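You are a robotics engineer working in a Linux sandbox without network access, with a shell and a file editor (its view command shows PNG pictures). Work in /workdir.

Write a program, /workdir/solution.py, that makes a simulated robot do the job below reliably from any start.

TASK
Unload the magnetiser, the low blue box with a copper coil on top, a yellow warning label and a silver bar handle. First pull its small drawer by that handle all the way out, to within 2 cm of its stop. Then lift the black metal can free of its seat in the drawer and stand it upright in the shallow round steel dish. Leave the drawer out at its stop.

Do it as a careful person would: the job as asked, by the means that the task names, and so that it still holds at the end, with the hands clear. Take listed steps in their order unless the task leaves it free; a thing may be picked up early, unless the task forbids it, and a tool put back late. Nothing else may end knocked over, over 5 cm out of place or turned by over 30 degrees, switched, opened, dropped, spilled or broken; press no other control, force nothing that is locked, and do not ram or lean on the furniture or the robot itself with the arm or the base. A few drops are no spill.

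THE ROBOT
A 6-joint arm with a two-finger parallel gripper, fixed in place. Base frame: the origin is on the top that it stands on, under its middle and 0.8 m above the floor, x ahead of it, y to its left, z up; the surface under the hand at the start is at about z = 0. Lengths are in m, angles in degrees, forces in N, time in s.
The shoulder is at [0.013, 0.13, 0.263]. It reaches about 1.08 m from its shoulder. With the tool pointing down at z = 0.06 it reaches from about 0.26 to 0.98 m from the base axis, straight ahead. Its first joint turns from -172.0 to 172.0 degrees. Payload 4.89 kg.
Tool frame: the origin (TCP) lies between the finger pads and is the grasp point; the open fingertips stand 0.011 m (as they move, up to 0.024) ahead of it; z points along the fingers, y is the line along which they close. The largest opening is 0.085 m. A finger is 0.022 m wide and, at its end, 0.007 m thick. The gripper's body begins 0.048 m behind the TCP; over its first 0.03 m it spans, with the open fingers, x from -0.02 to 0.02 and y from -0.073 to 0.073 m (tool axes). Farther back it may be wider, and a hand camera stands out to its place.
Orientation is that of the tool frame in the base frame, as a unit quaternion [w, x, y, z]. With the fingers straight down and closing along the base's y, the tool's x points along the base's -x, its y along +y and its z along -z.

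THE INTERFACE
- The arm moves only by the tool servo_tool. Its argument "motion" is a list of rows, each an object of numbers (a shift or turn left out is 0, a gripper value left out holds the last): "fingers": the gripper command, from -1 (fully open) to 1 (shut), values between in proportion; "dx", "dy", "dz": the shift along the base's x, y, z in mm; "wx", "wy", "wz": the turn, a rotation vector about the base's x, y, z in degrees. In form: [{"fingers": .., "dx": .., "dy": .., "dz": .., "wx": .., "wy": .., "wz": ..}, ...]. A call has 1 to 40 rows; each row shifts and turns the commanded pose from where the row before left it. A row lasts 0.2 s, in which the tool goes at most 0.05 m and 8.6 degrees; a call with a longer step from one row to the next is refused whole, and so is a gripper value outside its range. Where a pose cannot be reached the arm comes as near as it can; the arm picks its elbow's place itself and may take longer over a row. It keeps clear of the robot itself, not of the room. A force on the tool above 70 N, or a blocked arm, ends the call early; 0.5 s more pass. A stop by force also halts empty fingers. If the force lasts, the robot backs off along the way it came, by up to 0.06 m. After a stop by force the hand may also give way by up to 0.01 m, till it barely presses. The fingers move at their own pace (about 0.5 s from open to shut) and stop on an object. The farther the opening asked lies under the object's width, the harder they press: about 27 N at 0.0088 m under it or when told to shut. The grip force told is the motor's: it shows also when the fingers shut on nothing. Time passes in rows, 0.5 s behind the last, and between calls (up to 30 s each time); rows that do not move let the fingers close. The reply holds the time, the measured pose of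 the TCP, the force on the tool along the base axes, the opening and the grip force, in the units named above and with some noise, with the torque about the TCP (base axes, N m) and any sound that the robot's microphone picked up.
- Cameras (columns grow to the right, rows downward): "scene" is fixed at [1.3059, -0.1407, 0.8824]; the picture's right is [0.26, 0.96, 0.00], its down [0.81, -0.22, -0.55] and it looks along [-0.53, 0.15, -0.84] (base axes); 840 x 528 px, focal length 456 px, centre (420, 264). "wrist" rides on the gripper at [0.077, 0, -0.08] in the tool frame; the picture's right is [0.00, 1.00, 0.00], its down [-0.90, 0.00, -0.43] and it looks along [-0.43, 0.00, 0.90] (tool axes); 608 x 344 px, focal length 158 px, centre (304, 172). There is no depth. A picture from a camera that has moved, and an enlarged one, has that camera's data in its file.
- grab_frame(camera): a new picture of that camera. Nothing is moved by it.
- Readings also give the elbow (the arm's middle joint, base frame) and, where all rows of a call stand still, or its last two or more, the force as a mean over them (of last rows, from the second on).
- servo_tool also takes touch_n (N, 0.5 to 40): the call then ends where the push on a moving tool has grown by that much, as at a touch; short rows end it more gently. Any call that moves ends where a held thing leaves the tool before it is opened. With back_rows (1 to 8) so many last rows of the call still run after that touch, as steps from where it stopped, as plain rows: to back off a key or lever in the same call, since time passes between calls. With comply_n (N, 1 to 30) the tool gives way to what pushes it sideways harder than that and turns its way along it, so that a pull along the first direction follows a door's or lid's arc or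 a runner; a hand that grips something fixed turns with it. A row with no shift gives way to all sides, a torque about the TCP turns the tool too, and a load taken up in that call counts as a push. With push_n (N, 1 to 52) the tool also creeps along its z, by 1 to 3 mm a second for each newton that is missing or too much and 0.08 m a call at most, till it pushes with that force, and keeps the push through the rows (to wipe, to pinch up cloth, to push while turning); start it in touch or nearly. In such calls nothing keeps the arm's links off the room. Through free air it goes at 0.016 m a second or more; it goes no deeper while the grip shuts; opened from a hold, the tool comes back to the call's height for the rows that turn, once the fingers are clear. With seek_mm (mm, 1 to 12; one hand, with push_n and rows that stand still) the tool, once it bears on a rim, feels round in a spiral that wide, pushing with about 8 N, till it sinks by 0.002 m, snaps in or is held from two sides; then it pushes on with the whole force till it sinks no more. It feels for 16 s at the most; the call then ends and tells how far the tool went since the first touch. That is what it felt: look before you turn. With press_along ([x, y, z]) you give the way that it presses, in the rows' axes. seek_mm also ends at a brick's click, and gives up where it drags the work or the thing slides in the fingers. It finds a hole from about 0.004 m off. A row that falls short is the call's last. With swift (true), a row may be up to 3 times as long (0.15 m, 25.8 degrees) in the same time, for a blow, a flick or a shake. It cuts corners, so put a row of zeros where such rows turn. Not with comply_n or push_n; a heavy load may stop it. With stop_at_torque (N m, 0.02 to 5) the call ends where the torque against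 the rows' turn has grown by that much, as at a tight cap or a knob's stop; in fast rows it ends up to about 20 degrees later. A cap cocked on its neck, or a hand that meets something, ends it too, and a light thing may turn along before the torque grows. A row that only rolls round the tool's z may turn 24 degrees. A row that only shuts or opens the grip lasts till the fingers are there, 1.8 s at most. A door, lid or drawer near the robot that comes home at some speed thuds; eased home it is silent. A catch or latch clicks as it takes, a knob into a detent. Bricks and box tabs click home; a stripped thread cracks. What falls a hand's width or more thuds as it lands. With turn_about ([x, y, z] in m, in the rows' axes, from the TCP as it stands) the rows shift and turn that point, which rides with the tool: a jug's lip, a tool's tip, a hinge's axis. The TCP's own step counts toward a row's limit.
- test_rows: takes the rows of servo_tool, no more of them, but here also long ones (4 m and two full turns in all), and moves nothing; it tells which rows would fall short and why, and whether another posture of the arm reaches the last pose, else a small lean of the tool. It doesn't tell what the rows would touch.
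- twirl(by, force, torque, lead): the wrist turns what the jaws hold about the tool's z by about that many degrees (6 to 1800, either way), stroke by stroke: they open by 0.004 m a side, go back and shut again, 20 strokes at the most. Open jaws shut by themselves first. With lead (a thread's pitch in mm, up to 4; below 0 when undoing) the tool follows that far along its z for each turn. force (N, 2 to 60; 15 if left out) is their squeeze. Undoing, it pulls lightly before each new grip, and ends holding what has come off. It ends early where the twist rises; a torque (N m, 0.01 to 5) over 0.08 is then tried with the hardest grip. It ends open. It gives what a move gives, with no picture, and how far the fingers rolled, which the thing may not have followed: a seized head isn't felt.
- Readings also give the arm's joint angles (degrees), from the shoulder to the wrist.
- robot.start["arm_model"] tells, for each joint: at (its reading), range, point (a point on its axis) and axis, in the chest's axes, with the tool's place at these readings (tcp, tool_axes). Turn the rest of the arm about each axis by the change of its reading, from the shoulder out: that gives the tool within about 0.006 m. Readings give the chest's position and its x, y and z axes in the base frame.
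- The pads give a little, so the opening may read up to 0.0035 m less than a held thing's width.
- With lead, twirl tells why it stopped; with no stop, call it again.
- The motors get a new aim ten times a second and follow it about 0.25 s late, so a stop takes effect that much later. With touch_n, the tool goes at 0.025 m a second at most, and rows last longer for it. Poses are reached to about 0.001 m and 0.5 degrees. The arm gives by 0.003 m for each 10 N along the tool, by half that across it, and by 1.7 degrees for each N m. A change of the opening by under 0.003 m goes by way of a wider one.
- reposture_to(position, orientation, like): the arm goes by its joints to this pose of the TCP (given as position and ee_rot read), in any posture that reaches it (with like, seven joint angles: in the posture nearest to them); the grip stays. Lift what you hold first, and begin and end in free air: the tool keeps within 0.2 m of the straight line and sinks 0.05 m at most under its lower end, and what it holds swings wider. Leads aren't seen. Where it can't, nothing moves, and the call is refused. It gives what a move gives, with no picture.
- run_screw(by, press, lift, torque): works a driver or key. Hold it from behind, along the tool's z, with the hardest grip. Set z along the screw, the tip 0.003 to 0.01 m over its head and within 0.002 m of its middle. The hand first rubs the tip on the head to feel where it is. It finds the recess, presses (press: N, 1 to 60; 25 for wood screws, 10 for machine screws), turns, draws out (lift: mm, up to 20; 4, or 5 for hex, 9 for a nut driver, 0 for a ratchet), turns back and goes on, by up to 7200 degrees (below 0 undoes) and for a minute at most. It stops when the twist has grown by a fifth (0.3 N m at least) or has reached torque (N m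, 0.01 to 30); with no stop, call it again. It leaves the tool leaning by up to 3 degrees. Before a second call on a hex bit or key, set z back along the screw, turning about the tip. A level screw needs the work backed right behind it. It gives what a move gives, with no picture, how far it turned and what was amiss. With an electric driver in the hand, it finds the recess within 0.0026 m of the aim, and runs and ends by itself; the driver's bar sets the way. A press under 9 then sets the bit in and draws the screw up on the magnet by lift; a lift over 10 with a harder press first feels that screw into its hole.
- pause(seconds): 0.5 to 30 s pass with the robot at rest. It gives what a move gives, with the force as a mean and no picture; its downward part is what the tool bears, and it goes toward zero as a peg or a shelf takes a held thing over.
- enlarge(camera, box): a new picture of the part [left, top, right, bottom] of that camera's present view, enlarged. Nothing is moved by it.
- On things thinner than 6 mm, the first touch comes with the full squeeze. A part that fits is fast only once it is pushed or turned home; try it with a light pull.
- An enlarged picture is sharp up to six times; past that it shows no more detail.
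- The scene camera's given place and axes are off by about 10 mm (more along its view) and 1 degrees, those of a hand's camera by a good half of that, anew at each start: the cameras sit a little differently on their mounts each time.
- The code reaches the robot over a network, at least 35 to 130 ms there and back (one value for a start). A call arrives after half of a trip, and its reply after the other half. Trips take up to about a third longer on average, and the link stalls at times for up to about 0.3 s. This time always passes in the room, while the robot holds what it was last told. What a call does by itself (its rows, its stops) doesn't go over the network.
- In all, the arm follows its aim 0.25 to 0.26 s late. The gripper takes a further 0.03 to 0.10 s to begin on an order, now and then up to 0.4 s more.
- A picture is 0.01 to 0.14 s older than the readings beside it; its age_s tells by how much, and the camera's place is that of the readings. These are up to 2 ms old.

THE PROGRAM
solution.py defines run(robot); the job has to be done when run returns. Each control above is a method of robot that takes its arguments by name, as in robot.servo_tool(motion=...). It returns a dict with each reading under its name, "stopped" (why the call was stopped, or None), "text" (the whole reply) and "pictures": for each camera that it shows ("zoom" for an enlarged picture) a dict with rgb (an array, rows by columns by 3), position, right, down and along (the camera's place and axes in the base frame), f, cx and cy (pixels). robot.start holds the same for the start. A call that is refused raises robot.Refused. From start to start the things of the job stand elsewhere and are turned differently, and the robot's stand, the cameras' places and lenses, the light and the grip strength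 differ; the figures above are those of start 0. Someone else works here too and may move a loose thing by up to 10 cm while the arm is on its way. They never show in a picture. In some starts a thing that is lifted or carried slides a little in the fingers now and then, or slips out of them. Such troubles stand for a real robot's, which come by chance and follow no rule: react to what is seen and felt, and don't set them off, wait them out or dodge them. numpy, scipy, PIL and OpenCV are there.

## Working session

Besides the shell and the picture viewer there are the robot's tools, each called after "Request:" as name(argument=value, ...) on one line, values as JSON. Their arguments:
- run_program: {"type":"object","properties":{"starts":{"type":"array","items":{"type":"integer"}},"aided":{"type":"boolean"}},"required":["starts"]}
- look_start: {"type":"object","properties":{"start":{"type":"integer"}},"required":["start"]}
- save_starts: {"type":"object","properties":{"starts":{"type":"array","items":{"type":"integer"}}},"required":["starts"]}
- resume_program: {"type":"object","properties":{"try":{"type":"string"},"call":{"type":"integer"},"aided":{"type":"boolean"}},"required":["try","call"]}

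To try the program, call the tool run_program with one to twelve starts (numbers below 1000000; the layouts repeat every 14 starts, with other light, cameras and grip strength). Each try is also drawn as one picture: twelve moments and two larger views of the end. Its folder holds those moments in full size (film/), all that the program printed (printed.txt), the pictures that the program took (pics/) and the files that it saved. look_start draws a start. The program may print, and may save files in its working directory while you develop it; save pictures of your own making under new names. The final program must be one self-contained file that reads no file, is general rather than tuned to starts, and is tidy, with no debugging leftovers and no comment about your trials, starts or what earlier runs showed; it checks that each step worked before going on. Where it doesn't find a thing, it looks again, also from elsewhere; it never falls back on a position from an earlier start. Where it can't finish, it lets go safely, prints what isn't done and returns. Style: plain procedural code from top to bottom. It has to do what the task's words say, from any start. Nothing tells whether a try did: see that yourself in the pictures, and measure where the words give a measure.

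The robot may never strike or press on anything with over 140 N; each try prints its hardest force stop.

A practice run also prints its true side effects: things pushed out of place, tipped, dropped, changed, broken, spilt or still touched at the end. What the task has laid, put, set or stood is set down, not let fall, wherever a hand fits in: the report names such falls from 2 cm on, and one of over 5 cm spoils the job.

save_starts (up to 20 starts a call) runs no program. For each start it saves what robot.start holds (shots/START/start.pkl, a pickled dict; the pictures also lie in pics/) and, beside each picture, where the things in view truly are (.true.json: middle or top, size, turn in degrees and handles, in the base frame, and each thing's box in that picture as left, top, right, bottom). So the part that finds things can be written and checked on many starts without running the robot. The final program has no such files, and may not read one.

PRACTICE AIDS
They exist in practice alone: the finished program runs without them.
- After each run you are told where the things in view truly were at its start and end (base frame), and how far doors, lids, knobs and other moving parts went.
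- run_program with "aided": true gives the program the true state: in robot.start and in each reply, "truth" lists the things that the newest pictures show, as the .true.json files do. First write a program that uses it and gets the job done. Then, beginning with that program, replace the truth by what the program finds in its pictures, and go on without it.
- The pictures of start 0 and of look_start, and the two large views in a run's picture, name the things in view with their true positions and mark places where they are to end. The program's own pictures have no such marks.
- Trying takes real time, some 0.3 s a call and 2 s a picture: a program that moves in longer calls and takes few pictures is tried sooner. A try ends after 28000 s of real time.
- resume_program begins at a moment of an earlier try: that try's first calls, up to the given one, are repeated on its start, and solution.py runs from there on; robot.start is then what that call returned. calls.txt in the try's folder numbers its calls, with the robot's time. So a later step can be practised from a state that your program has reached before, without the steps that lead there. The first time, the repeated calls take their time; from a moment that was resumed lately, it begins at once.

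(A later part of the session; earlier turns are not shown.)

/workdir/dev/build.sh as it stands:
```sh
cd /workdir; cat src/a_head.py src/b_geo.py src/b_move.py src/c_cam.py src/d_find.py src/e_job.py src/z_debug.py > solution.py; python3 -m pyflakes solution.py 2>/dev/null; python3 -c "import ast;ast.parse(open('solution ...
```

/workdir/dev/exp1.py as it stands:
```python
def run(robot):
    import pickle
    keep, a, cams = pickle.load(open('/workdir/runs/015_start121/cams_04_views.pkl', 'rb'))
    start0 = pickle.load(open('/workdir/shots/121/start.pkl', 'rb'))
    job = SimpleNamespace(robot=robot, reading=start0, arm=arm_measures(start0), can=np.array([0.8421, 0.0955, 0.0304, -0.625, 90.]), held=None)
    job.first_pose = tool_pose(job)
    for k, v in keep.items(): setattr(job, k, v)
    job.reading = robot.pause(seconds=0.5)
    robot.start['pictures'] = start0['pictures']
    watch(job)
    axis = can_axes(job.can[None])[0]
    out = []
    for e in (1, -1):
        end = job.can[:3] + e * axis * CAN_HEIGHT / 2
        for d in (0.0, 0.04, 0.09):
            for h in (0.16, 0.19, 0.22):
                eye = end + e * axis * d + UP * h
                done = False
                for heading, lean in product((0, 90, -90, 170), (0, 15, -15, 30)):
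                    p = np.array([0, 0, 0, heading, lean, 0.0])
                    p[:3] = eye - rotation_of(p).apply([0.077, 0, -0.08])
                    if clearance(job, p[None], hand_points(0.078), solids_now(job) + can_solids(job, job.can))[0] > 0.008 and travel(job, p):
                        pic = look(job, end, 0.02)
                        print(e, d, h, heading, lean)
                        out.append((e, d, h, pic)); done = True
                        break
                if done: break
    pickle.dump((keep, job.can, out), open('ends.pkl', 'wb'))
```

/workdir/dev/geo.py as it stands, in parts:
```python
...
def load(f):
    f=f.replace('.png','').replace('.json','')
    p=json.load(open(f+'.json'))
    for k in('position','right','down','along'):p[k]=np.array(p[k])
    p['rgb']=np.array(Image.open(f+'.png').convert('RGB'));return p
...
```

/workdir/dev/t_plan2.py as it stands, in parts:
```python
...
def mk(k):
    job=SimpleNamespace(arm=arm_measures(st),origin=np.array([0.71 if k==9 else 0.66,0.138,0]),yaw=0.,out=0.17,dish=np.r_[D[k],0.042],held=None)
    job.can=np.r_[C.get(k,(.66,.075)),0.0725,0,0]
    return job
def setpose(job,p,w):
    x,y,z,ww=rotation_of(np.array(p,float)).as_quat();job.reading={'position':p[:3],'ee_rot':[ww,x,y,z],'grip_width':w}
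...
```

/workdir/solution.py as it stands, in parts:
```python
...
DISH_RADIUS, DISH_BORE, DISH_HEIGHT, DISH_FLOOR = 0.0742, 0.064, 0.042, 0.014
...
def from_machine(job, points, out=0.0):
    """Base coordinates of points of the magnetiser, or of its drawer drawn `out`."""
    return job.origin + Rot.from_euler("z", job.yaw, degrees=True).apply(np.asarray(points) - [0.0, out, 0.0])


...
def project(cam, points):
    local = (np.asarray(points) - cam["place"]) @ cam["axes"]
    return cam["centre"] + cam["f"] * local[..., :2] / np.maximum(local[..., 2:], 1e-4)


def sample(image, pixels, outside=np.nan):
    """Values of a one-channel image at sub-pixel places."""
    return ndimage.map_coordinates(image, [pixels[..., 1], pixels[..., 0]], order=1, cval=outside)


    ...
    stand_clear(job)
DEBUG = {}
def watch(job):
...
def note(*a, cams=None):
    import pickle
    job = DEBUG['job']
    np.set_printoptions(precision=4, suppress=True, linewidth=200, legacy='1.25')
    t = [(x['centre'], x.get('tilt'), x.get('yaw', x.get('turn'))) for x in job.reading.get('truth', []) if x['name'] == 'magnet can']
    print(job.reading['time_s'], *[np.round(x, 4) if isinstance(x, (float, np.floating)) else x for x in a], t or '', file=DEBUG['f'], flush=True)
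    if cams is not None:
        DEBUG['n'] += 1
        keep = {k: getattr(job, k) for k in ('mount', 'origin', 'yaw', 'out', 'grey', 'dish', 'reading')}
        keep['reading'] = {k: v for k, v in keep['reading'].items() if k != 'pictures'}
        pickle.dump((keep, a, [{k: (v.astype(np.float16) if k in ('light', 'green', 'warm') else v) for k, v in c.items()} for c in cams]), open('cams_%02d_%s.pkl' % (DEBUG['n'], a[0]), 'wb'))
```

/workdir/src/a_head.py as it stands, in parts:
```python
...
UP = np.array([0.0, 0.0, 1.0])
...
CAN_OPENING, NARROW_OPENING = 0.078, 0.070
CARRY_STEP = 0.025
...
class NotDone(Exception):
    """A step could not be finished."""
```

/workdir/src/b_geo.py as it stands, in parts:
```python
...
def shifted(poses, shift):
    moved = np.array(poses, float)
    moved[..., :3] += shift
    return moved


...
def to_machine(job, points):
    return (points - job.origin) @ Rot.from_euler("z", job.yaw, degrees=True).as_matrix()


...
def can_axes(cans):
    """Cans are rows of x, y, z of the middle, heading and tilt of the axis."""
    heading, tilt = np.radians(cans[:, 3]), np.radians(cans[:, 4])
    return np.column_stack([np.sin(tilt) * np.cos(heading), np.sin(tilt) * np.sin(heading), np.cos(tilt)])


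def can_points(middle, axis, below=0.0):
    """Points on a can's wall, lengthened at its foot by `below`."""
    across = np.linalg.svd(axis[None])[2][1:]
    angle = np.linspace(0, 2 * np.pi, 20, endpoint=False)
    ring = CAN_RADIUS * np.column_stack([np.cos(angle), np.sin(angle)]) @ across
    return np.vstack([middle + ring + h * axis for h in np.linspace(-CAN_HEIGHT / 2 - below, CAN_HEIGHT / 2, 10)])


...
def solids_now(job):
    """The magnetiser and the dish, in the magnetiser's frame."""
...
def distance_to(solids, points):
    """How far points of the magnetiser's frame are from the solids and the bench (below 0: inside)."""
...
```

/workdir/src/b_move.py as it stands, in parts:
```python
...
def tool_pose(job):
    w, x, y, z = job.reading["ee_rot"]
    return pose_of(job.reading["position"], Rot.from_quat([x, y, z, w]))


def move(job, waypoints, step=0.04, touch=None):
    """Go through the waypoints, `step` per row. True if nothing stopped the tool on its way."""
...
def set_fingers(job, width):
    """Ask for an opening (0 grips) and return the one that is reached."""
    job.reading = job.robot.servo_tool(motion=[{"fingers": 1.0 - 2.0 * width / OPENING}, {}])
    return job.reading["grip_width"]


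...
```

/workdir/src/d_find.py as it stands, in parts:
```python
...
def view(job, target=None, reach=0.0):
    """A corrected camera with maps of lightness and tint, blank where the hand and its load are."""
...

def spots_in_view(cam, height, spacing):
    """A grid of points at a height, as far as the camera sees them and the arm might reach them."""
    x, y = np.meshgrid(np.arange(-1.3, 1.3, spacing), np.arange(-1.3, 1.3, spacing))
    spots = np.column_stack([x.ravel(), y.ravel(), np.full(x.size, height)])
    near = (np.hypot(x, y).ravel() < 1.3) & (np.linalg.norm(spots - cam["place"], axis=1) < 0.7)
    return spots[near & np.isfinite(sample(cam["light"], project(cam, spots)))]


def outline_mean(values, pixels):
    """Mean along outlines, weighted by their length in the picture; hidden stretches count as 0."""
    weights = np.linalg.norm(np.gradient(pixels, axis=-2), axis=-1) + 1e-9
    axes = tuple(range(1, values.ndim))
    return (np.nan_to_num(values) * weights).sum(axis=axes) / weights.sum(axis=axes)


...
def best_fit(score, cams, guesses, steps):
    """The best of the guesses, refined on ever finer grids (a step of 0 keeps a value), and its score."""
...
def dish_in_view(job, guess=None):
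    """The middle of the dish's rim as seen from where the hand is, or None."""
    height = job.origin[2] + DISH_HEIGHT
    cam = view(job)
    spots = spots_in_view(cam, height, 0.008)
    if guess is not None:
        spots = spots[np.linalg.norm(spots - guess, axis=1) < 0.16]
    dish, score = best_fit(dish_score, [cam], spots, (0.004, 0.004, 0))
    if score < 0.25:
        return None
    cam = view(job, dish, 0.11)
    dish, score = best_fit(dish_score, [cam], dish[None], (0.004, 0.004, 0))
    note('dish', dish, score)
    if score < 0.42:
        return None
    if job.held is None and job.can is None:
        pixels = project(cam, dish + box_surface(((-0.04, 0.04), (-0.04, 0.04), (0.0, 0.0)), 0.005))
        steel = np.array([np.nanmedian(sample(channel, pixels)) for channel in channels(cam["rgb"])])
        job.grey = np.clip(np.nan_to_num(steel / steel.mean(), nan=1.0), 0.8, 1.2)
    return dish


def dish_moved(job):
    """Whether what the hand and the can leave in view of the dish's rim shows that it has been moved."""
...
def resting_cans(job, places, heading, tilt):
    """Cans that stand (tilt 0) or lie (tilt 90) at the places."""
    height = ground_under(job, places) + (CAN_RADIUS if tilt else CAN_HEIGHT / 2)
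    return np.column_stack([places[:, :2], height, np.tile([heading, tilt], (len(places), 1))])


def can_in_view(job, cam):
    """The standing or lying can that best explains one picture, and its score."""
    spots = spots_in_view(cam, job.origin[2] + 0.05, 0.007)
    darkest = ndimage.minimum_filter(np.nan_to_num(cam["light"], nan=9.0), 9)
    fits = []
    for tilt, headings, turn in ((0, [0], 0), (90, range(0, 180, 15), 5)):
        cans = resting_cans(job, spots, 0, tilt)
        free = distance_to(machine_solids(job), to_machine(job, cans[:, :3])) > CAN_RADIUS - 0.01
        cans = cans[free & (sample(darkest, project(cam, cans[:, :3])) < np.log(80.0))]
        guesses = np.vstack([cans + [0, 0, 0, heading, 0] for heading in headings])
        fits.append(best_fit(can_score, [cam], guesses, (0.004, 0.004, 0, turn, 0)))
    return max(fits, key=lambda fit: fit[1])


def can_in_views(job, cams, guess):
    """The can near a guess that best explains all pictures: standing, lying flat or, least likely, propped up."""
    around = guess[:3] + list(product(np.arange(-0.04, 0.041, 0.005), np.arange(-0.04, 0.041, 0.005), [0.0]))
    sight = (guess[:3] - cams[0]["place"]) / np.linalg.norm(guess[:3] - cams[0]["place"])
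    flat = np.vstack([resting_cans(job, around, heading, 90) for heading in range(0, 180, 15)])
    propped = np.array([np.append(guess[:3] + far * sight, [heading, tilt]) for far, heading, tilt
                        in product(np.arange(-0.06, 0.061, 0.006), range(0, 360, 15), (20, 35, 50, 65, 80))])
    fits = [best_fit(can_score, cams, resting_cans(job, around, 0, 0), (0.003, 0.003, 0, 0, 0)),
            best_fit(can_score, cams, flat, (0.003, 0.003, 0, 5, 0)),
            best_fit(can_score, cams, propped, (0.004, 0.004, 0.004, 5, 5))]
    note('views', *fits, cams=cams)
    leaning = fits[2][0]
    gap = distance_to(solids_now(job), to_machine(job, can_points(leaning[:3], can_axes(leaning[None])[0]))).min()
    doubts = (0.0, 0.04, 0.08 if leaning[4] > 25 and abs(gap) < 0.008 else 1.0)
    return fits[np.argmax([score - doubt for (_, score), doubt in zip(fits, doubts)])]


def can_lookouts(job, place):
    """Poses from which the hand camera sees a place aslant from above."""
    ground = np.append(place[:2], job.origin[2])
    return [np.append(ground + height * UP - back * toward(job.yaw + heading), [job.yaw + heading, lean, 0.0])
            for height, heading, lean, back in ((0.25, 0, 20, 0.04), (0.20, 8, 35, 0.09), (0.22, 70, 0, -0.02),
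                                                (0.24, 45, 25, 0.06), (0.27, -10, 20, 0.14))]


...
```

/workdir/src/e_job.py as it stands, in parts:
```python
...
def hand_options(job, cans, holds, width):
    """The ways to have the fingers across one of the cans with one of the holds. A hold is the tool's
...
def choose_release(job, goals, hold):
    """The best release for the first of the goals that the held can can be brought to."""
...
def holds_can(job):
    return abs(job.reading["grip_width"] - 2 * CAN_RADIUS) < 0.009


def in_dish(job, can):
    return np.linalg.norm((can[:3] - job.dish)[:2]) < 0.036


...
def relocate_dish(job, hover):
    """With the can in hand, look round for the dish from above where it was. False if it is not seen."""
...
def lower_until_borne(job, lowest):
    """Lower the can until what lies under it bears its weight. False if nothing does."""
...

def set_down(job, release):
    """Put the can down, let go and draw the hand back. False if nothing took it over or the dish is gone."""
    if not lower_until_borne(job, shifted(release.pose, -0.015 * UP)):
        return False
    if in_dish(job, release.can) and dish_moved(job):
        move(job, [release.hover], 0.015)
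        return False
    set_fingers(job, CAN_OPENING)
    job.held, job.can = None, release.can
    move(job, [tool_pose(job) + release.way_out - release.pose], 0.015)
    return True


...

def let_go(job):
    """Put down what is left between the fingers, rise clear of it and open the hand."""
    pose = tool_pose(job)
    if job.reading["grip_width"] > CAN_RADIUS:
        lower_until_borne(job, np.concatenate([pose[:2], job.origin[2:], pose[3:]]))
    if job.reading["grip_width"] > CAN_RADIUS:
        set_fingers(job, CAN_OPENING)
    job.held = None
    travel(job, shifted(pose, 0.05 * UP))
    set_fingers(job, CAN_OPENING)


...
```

View /workdir/dev/a.png

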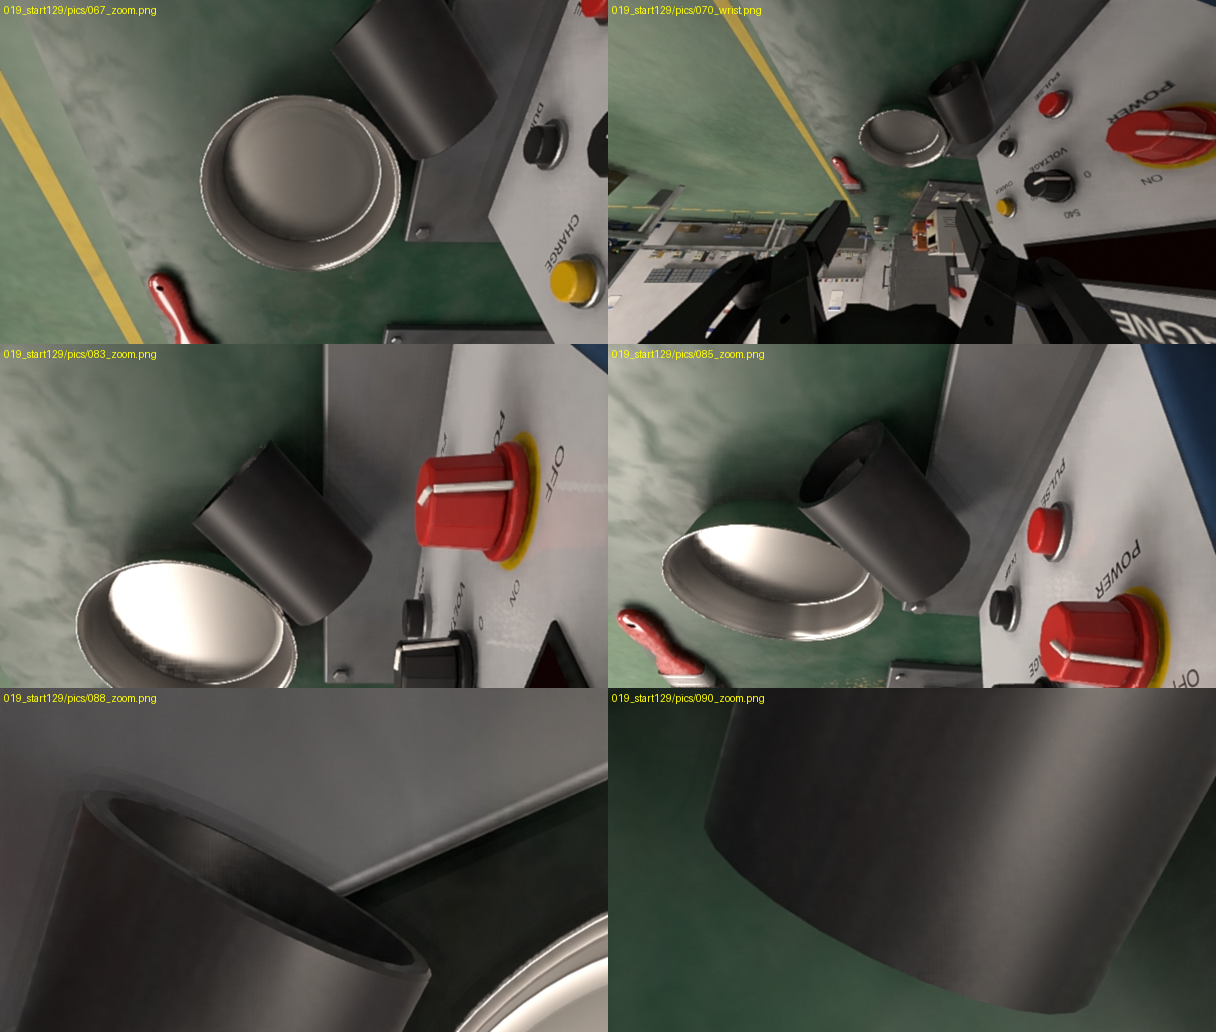

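```bash
cd /workdir && python3 - <<'P'
p='src/d_find.py'; s=open(p).read()
old=s[s.index('    fits = [best_fit(can_score, cams, resting_cans(job, around, 0, 0)'):s.index("    note('views'")]
new='''    fits = [best_fit(can_score, cams, resting_cans(job, around, 0, 0), (0.003, 0.003, 0, 0, 0)),
            best_fit(can_score, cams, flat, (0.003, 0.003, 0, 5, 0))]
    fits.append(best_fit(can_score, cams, np.vstack([propped, fits[1][0]]), (0.004, 0.004, 0.004, 5, 5)))
'''
s=s.replace(old,new)
s=s.replace('''    spots = spots_in_view(cam, job.origin[2] + 0.05, 0.007)
''','''    spots = spots_in_view(job, cam, 0.05, 0.007)
''')
old=s[s.index('def spots_in_view'):s.index('def outline_mean')]
new='''def spots_in_view(job, cam, height, spacing):
    """A grid of points at a height over the bench before the machines, as far as the camera sees them."""
    spots = from_machine(job, list(product(np.arange(-0.6, 0.7, spacing), np.arange(-0.5, 0.06, spacing), [height])))
    return spots[np.isfinite(sample(cam["light"], project(cam, spots)))]


'''
s=s.replace(old,new)
s=s.replace('''    height = job.origin[2] + DISH_HEIGHT
    cam = view(job)
    spots = spots_in_view(cam, height, 0.008)
''','''    cam = view(job)
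    spots = spots_in_view(job, cam, DISH_HEIGHT, 0.008)
''')
open(p,'w').write(s)
P
bash dev/build.sh; ls runs/019_start129/*.pkl; cat > dev/t_refit.py <<'P'
import pickle,numpy as np,glob,sys
src=open('solution.py').read()
exec(src[:src.index('DEBUG = {}')])
np.set_printoptions(precision=3,suppress=True,linewidth=220)
def note(*a,cams=None): print('   ',*[(f[0],round(float(f[1]),2)) for f in a[1:]])
for d in sys.argv[1:]:
    fs=sorted(glob.glob(d+'/cams_*.pkl'))
    for f,g in zip(fs,fs[1:]):
        if not g.endswith('views.pkl'): continue
        k,a,cams=pickle.load(open(g,'rb'))
        cams=[{n:(v.astype(np.float32) if n in('light','green','warm') else v) for n,v in c.items()} for c in cams]
        job=SimpleNamespace(**k)
        t=[(x['centre'],x.get('tilt')) for x in k['reading'].get('truth',[]) if x['name']=='magnet can']
        if t and t[0][1]==0: continue
        guess,s=can_in_view(job,cams[0])
        print(g[-30:],t,guess,round(s,2))
        if guess is not None: print('  ->',can_in_views(job,cams,guess))
P
python3 -W ignore dev/t_refit.py runs/019_start129 runs/018_start129 runs/019_start130
```

```text
runs/019_start129/cams_01_can1.pkl
runs/019_start129/cams_02_views.pkl
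runs/019_start129/cams_03_can1.pkl
runs/019_start129/cams_04_can1.pkl
runs/019_start129/cams_05_views.pkl
runs/019_start129/cams_06_can1.pkl
runs/019_start129/cams_07_views.pkl
runs/019_start129/cams_08_can1.pkl
runs/019_start129/cams_09_views.pkl
runs/019_start129/cams_10_rim.pkl
runs/019_start129/cams_11_rim.pkl
runs/019_start129/cams_12_rim.pkl
runs/019_start129/cams_13_rim.pkl
runs/019_start129/cams_14_rim.pkl
runs/019_start129/cams_15_rim.pkl
019_start129/cams_05_views.pkl [([0.937, 0.099, 0.037], 81)] [0.933 0.093 0.042 0.    0.   ] 0.47
    (array([0.933, 0.093, 0.042, 0.   , 0.   ]), 0.47) (array([  0.929,   0.085,   0.03 , 134.375,  90.   ]), 0.33) (array([ 0.926,  0.089,  0.066, 35.   , 82.5  ]), 0.58)
  -> (array([0.933, 0.093, 0.042, 0.   , 0.   ]), np.float64(0.46717699924275224))
019_start129/cams_07_views.pkl [([0.937, 0.099, 0.037], 81)] [ 0.779  0.207  0.042 90.625 90.   ] 0.5
    (array([0.775, 0.218, 0.054, 0.   , 0.   ]), 0.14) (array([ 0.778,  0.218,  0.042, 90.625, 90.   ]), 0.2) (array([ 0.778,  0.228,  0.04 , 90.   , 80.   ]), 0.21)
  -> (array([ 0.778,  0.218,  0.042, 90.625, 90.   ]), np.float64(0.2033049826731794))
019_start129/cams_09_views.pkl [([0.937, 0.099, 0.037], 81)] [ 0.923  0.12   0.042 36.25  90.   ] 0.37
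    (array([0.92 , 0.111, 0.042, 0.   , 0.   ]), 0.28) (array([ 0.943,  0.1  ,  0.03 , 38.75 , 90.   ]), 0.47) (array([ 0.937,  0.099,  0.039, 45.   , 78.125]), 0.49)
  -> (array([ 0.943,  0.1  ,  0.03 , 38.75 , 90.   ]), np.float64(0.4726943133121759))
018_start129/cams_04_views.pkl [([1.048, 0.019, 0.057], 69)] [  1.061   0.018   0.044 159.375  90.   ] 0.66
    (array([1.045, 0.013, 0.057, 0.   , 0.   ]), 0.3) (array([  1.061,   0.019,   0.044, 158.125,  90.   ]), 0.51) (array([  1.048,   0.019,   0.057, 331.875,  69.375]), 0.83)
  -> (array([  1.048,   0.019,   0.057, 331.875,  69.375]), np.float64(0.8250199984890436))
019_start130/cams_04_views.pkl [([0.809, 0.067, 0.03], 90)] [  0.786   0.063   0.031 111.875  90.   ] 0.4
    (array([0.795, 0.062, 0.043, 0.   , 0.   ]), 0.38) (array([ 0.809,  0.066,  0.031, 13.125, 90.   ]), 0.46) (array([ 0.809,  0.066,  0.031, 13.75 , 86.875]), 0.47)
  -> (array([ 0.809,  0.066,  0.031, 13.125, 90.   ]), np.float64(0.4642133832945809))
019_start130/cams_08_views.pkl [([0.909, 0.001, 0.044], 90)] [ 0.908  0.001  0.045 90.    90.   ] 0.58
    (array([0.907, 0.005, 0.057, 0.   , 0.   ]), 0.19) (array([ 0.908,  0.002,  0.045, 90.   , 90.   ]), 0.68) (array([ 0.908,  0.002,  0.044, 89.375, 91.25 ]), 0.68)
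  -> (array([ 0.908,  0.002,  0.045, 90.   , 90.   ]), np.float64(0.6833074923498534))
```

```bash
cd /workdir && python3 - <<'P'
p='src/d_find.py'; s=open(p).read()
old=s[s.index('    leaning = fits[2][0]'):s.index('def can_lookouts')]
new='''    walls = np.array([can_points(can[:3], can_axes(can[None])[0]) for can, _ in fits])
    at_rest = np.abs(distance_to(solids_now(job), to_machine(job, walls)).min(axis=1)) < 0.008
    doubts = np.where(at_rest, (0.0, 0.04, 0.08 if fits[2][0][4] > 25 else 1.0), (0.1, 0.14, 1.0))
    return fits[np.argmax([score for _, score in fits] - doubts)]


'''
s=s.replace(old,new).replace("np.arange(-0.5, 0.06, spacing)","np.arange(-0.5, 0.03, spacing)")
open(p,'w').write(s)
P
bash dev/build.sh; python3 -W ignore dev/t_refit.py runs/019_start129 runs/019_start128 runs/012_start{4,7,10,13} 2>&1 | grep -v "^    " | cut -c1-150
cat > dev/t_lie6.py <<'E'
import sys;sys.path.insert(0,'dev')
from t_plan2 import *
for k,c in ((3,[0.937,0.099,0.039,45,78]),(3,[0.937,0.099,0.039,45,258]),(9,[0.82,-0.037,0.03,270.6,90]),(9,[0.938,0.07,0.03,3.6,90])):
    job=mk(k);job.can=np.array(c,float);setpose(job,[.6,.06,.2,8,35,0],.078)
    for w in (.078,.07):
        holds=list(product(range(-150,151,15),(0.015,0.022,0.03,0.0425,0.06,0.07),(0.0,0.007)))
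        g=hand_options(job,[job.can],holds,w)
        o=np.argsort(-g.room)[:5]
        print(k,c,w,[(round(float(g.room[i])*1000),*g.holds[i].round(3).tolist()) for i in o])
E
python3 dev/t_lie6.py
```

```text
019_start129/cams_05_views.pkl [([0.937, 0.099, 0.037], 81)] [0.933 0.093 0.042 0.    0.   ] 0.47
  -> (array([0.933, 0.093, 0.042, 0.   , 0.   ]), np.float64(0.46717699924275224))
019_start129/cams_07_views.pkl [([0.937, 0.099, 0.037], 81)] [0.937 0.097 0.042 0.    0.   ] 0.37
  -> (array([0.937, 0.097, 0.042, 0.   , 0.   ]), np.float64(0.11959270784731357))
019_start129/cams_09_views.pkl [([0.937, 0.099, 0.037], 81)] [ 0.923  0.12   0.042 36.25  90.   ] 0.37
  -> (array([ 0.943,  0.1  ,  0.03 , 38.75 , 90.   ]), np.float64(0.4726943133121759))
019_start128/cams_06_views.pkl [([0.82, -0.003, 0.03], 90)] [ 0.794  0.016  0.031 92.5   90.   ] 0.43
  -> (array([  0.817,  -0.004,   0.031, 180.   ,  90.   ]), np.float64(0.5030497715811607))
s/012_start4/cams_04_views.pkl [([0.817, 0.076, 0.03], 90)] [0.803 0.077 0.042 0.    0.   ] 0.42
  -> (array([ 0.818,  0.074,  0.03 , 14.375, 90.   ]), np.float64(0.4931770696000885))
s/012_start7/cams_04_views.pkl [([0.681, 0.03, 0.075], 67)] [  0.691   0.03    0.06  100.625  90.   ] 0.57
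  -> (array([  0.683,   0.031,   0.074, 266.25 ,  66.25 ]), np.float64(0.8629216994781458))
/012_start10/cams_06_views.pkl [([0.904, -0.008, 0.044], 90)] [  0.901  -0.008   0.044 161.25   90.   ] 0.74
  -> (array([  0.903,  -0.009,   0.044, 161.875,  90.   ]), np.float64(0.7346406323676099))
/012_start13/cams_04_views.pkl [([0.809, 0.029, 0.03], 90)] [  0.779   0.039   0.03  121.25   90.   ] 0.43
  -> (array([ 0.81 ,  0.028,  0.03 , 26.25 , 90.   ]), np.float64(0.5849481519027843))
/012_start13/cams_06_views.pkl [([0.784, 0.063, 0.03], 90)] [ 0.784  0.062  0.03  28.125 90.   ] 0.68
  -> (array([ 0.785,  0.063,  0.03 , 27.5  , 90.   ]), np.float64(0.6142078637787227))
3 [0.937, 0.099, 0.039, 45, 78] 0.078 [(-1, 105.0, 0.03, 0.007), (-2, 105.0, 0.06, 0.007), (-2, 105.0, 0.042, 0.007), (-3, 105.0, 0.07, 0.007), (-3, 105.0, 0.03, 0.0)]
3 [0.937, 0.099, 0.039, 45, 78] 0.07 [(-1, 90.0, 0.07, 0.0), (-1, -90.0, 0.07, 0.0), (-1, 90.0, 0.07, 0.007), (-1, -90.0, 0.07, 0.007), (-1, 105.0, 0.07, 0.007)]
3 [0.937, 0.099, 0.039, 45, 258] 0.078 [(-2, -75.0, 0.06, 0.007), (-2, -75.0, 0.022, 0.007), (-2, -75.0, 0.042, 0.007), (-3, -75.0, 0.03, 0.007), (-3, -75.0, 0.015, 0.007)]
3 [0.937, 0.099, 0.039, 45, 258] 0.07 [(-1, -90.0, 0.015, 0.0), (-1, 90.0, 0.015, 0.0), (-1, 90.0, 0.015, 0.007), (-1, -90.0, 0.015, 0.007), (-1, 75.0, 0.015, 0.007)]
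9 [0.82, -0.037, 0.03, 270.6, 90] 0.078 [(-1, 30.0, 0.015, 0.007), (-2, -60.0, 0.022, 0.007), (-2, 45.0, 0.022, 0.007), (-2, -45.0, 0.022, 0.007), (-2, -45.0, 0.015, 0.007)]
9 [0.82, -0.037, 0.03, 270.6, 90] 0.07 [(-3, 30.0, 0.03, 0.0), (-3, -60.0, 0.015, 0.007), (-3, -60.0, 0.022, 0.007), (-3, -45.0, 0.03, 0.007), (-3, -45.0, 0.022, 0.007)]
9 [0.938, 0.07, 0.03, 3.6, 90] 0.078 [(-2, 90.0, 0.06, 0.0), (-2, 90.0, 0.06, 0.007), (-2, 105.0, 0.06, 0.007), (-2, 105.0, 0.06, 0.0), (-3, 90.0, 0.015, 0.007)]
9 [0.938, 0.07, 0.03, 3.6, 90] 0.07 [(1, 90.0, 0.015, 0.007), (1, 90.0, 0.015, 0.0), (0, 90.0, 0.015, 0.007), (0, 105.0, 0.015, 0.007), (-1, 105.0, 0.015, 0.0)]
```

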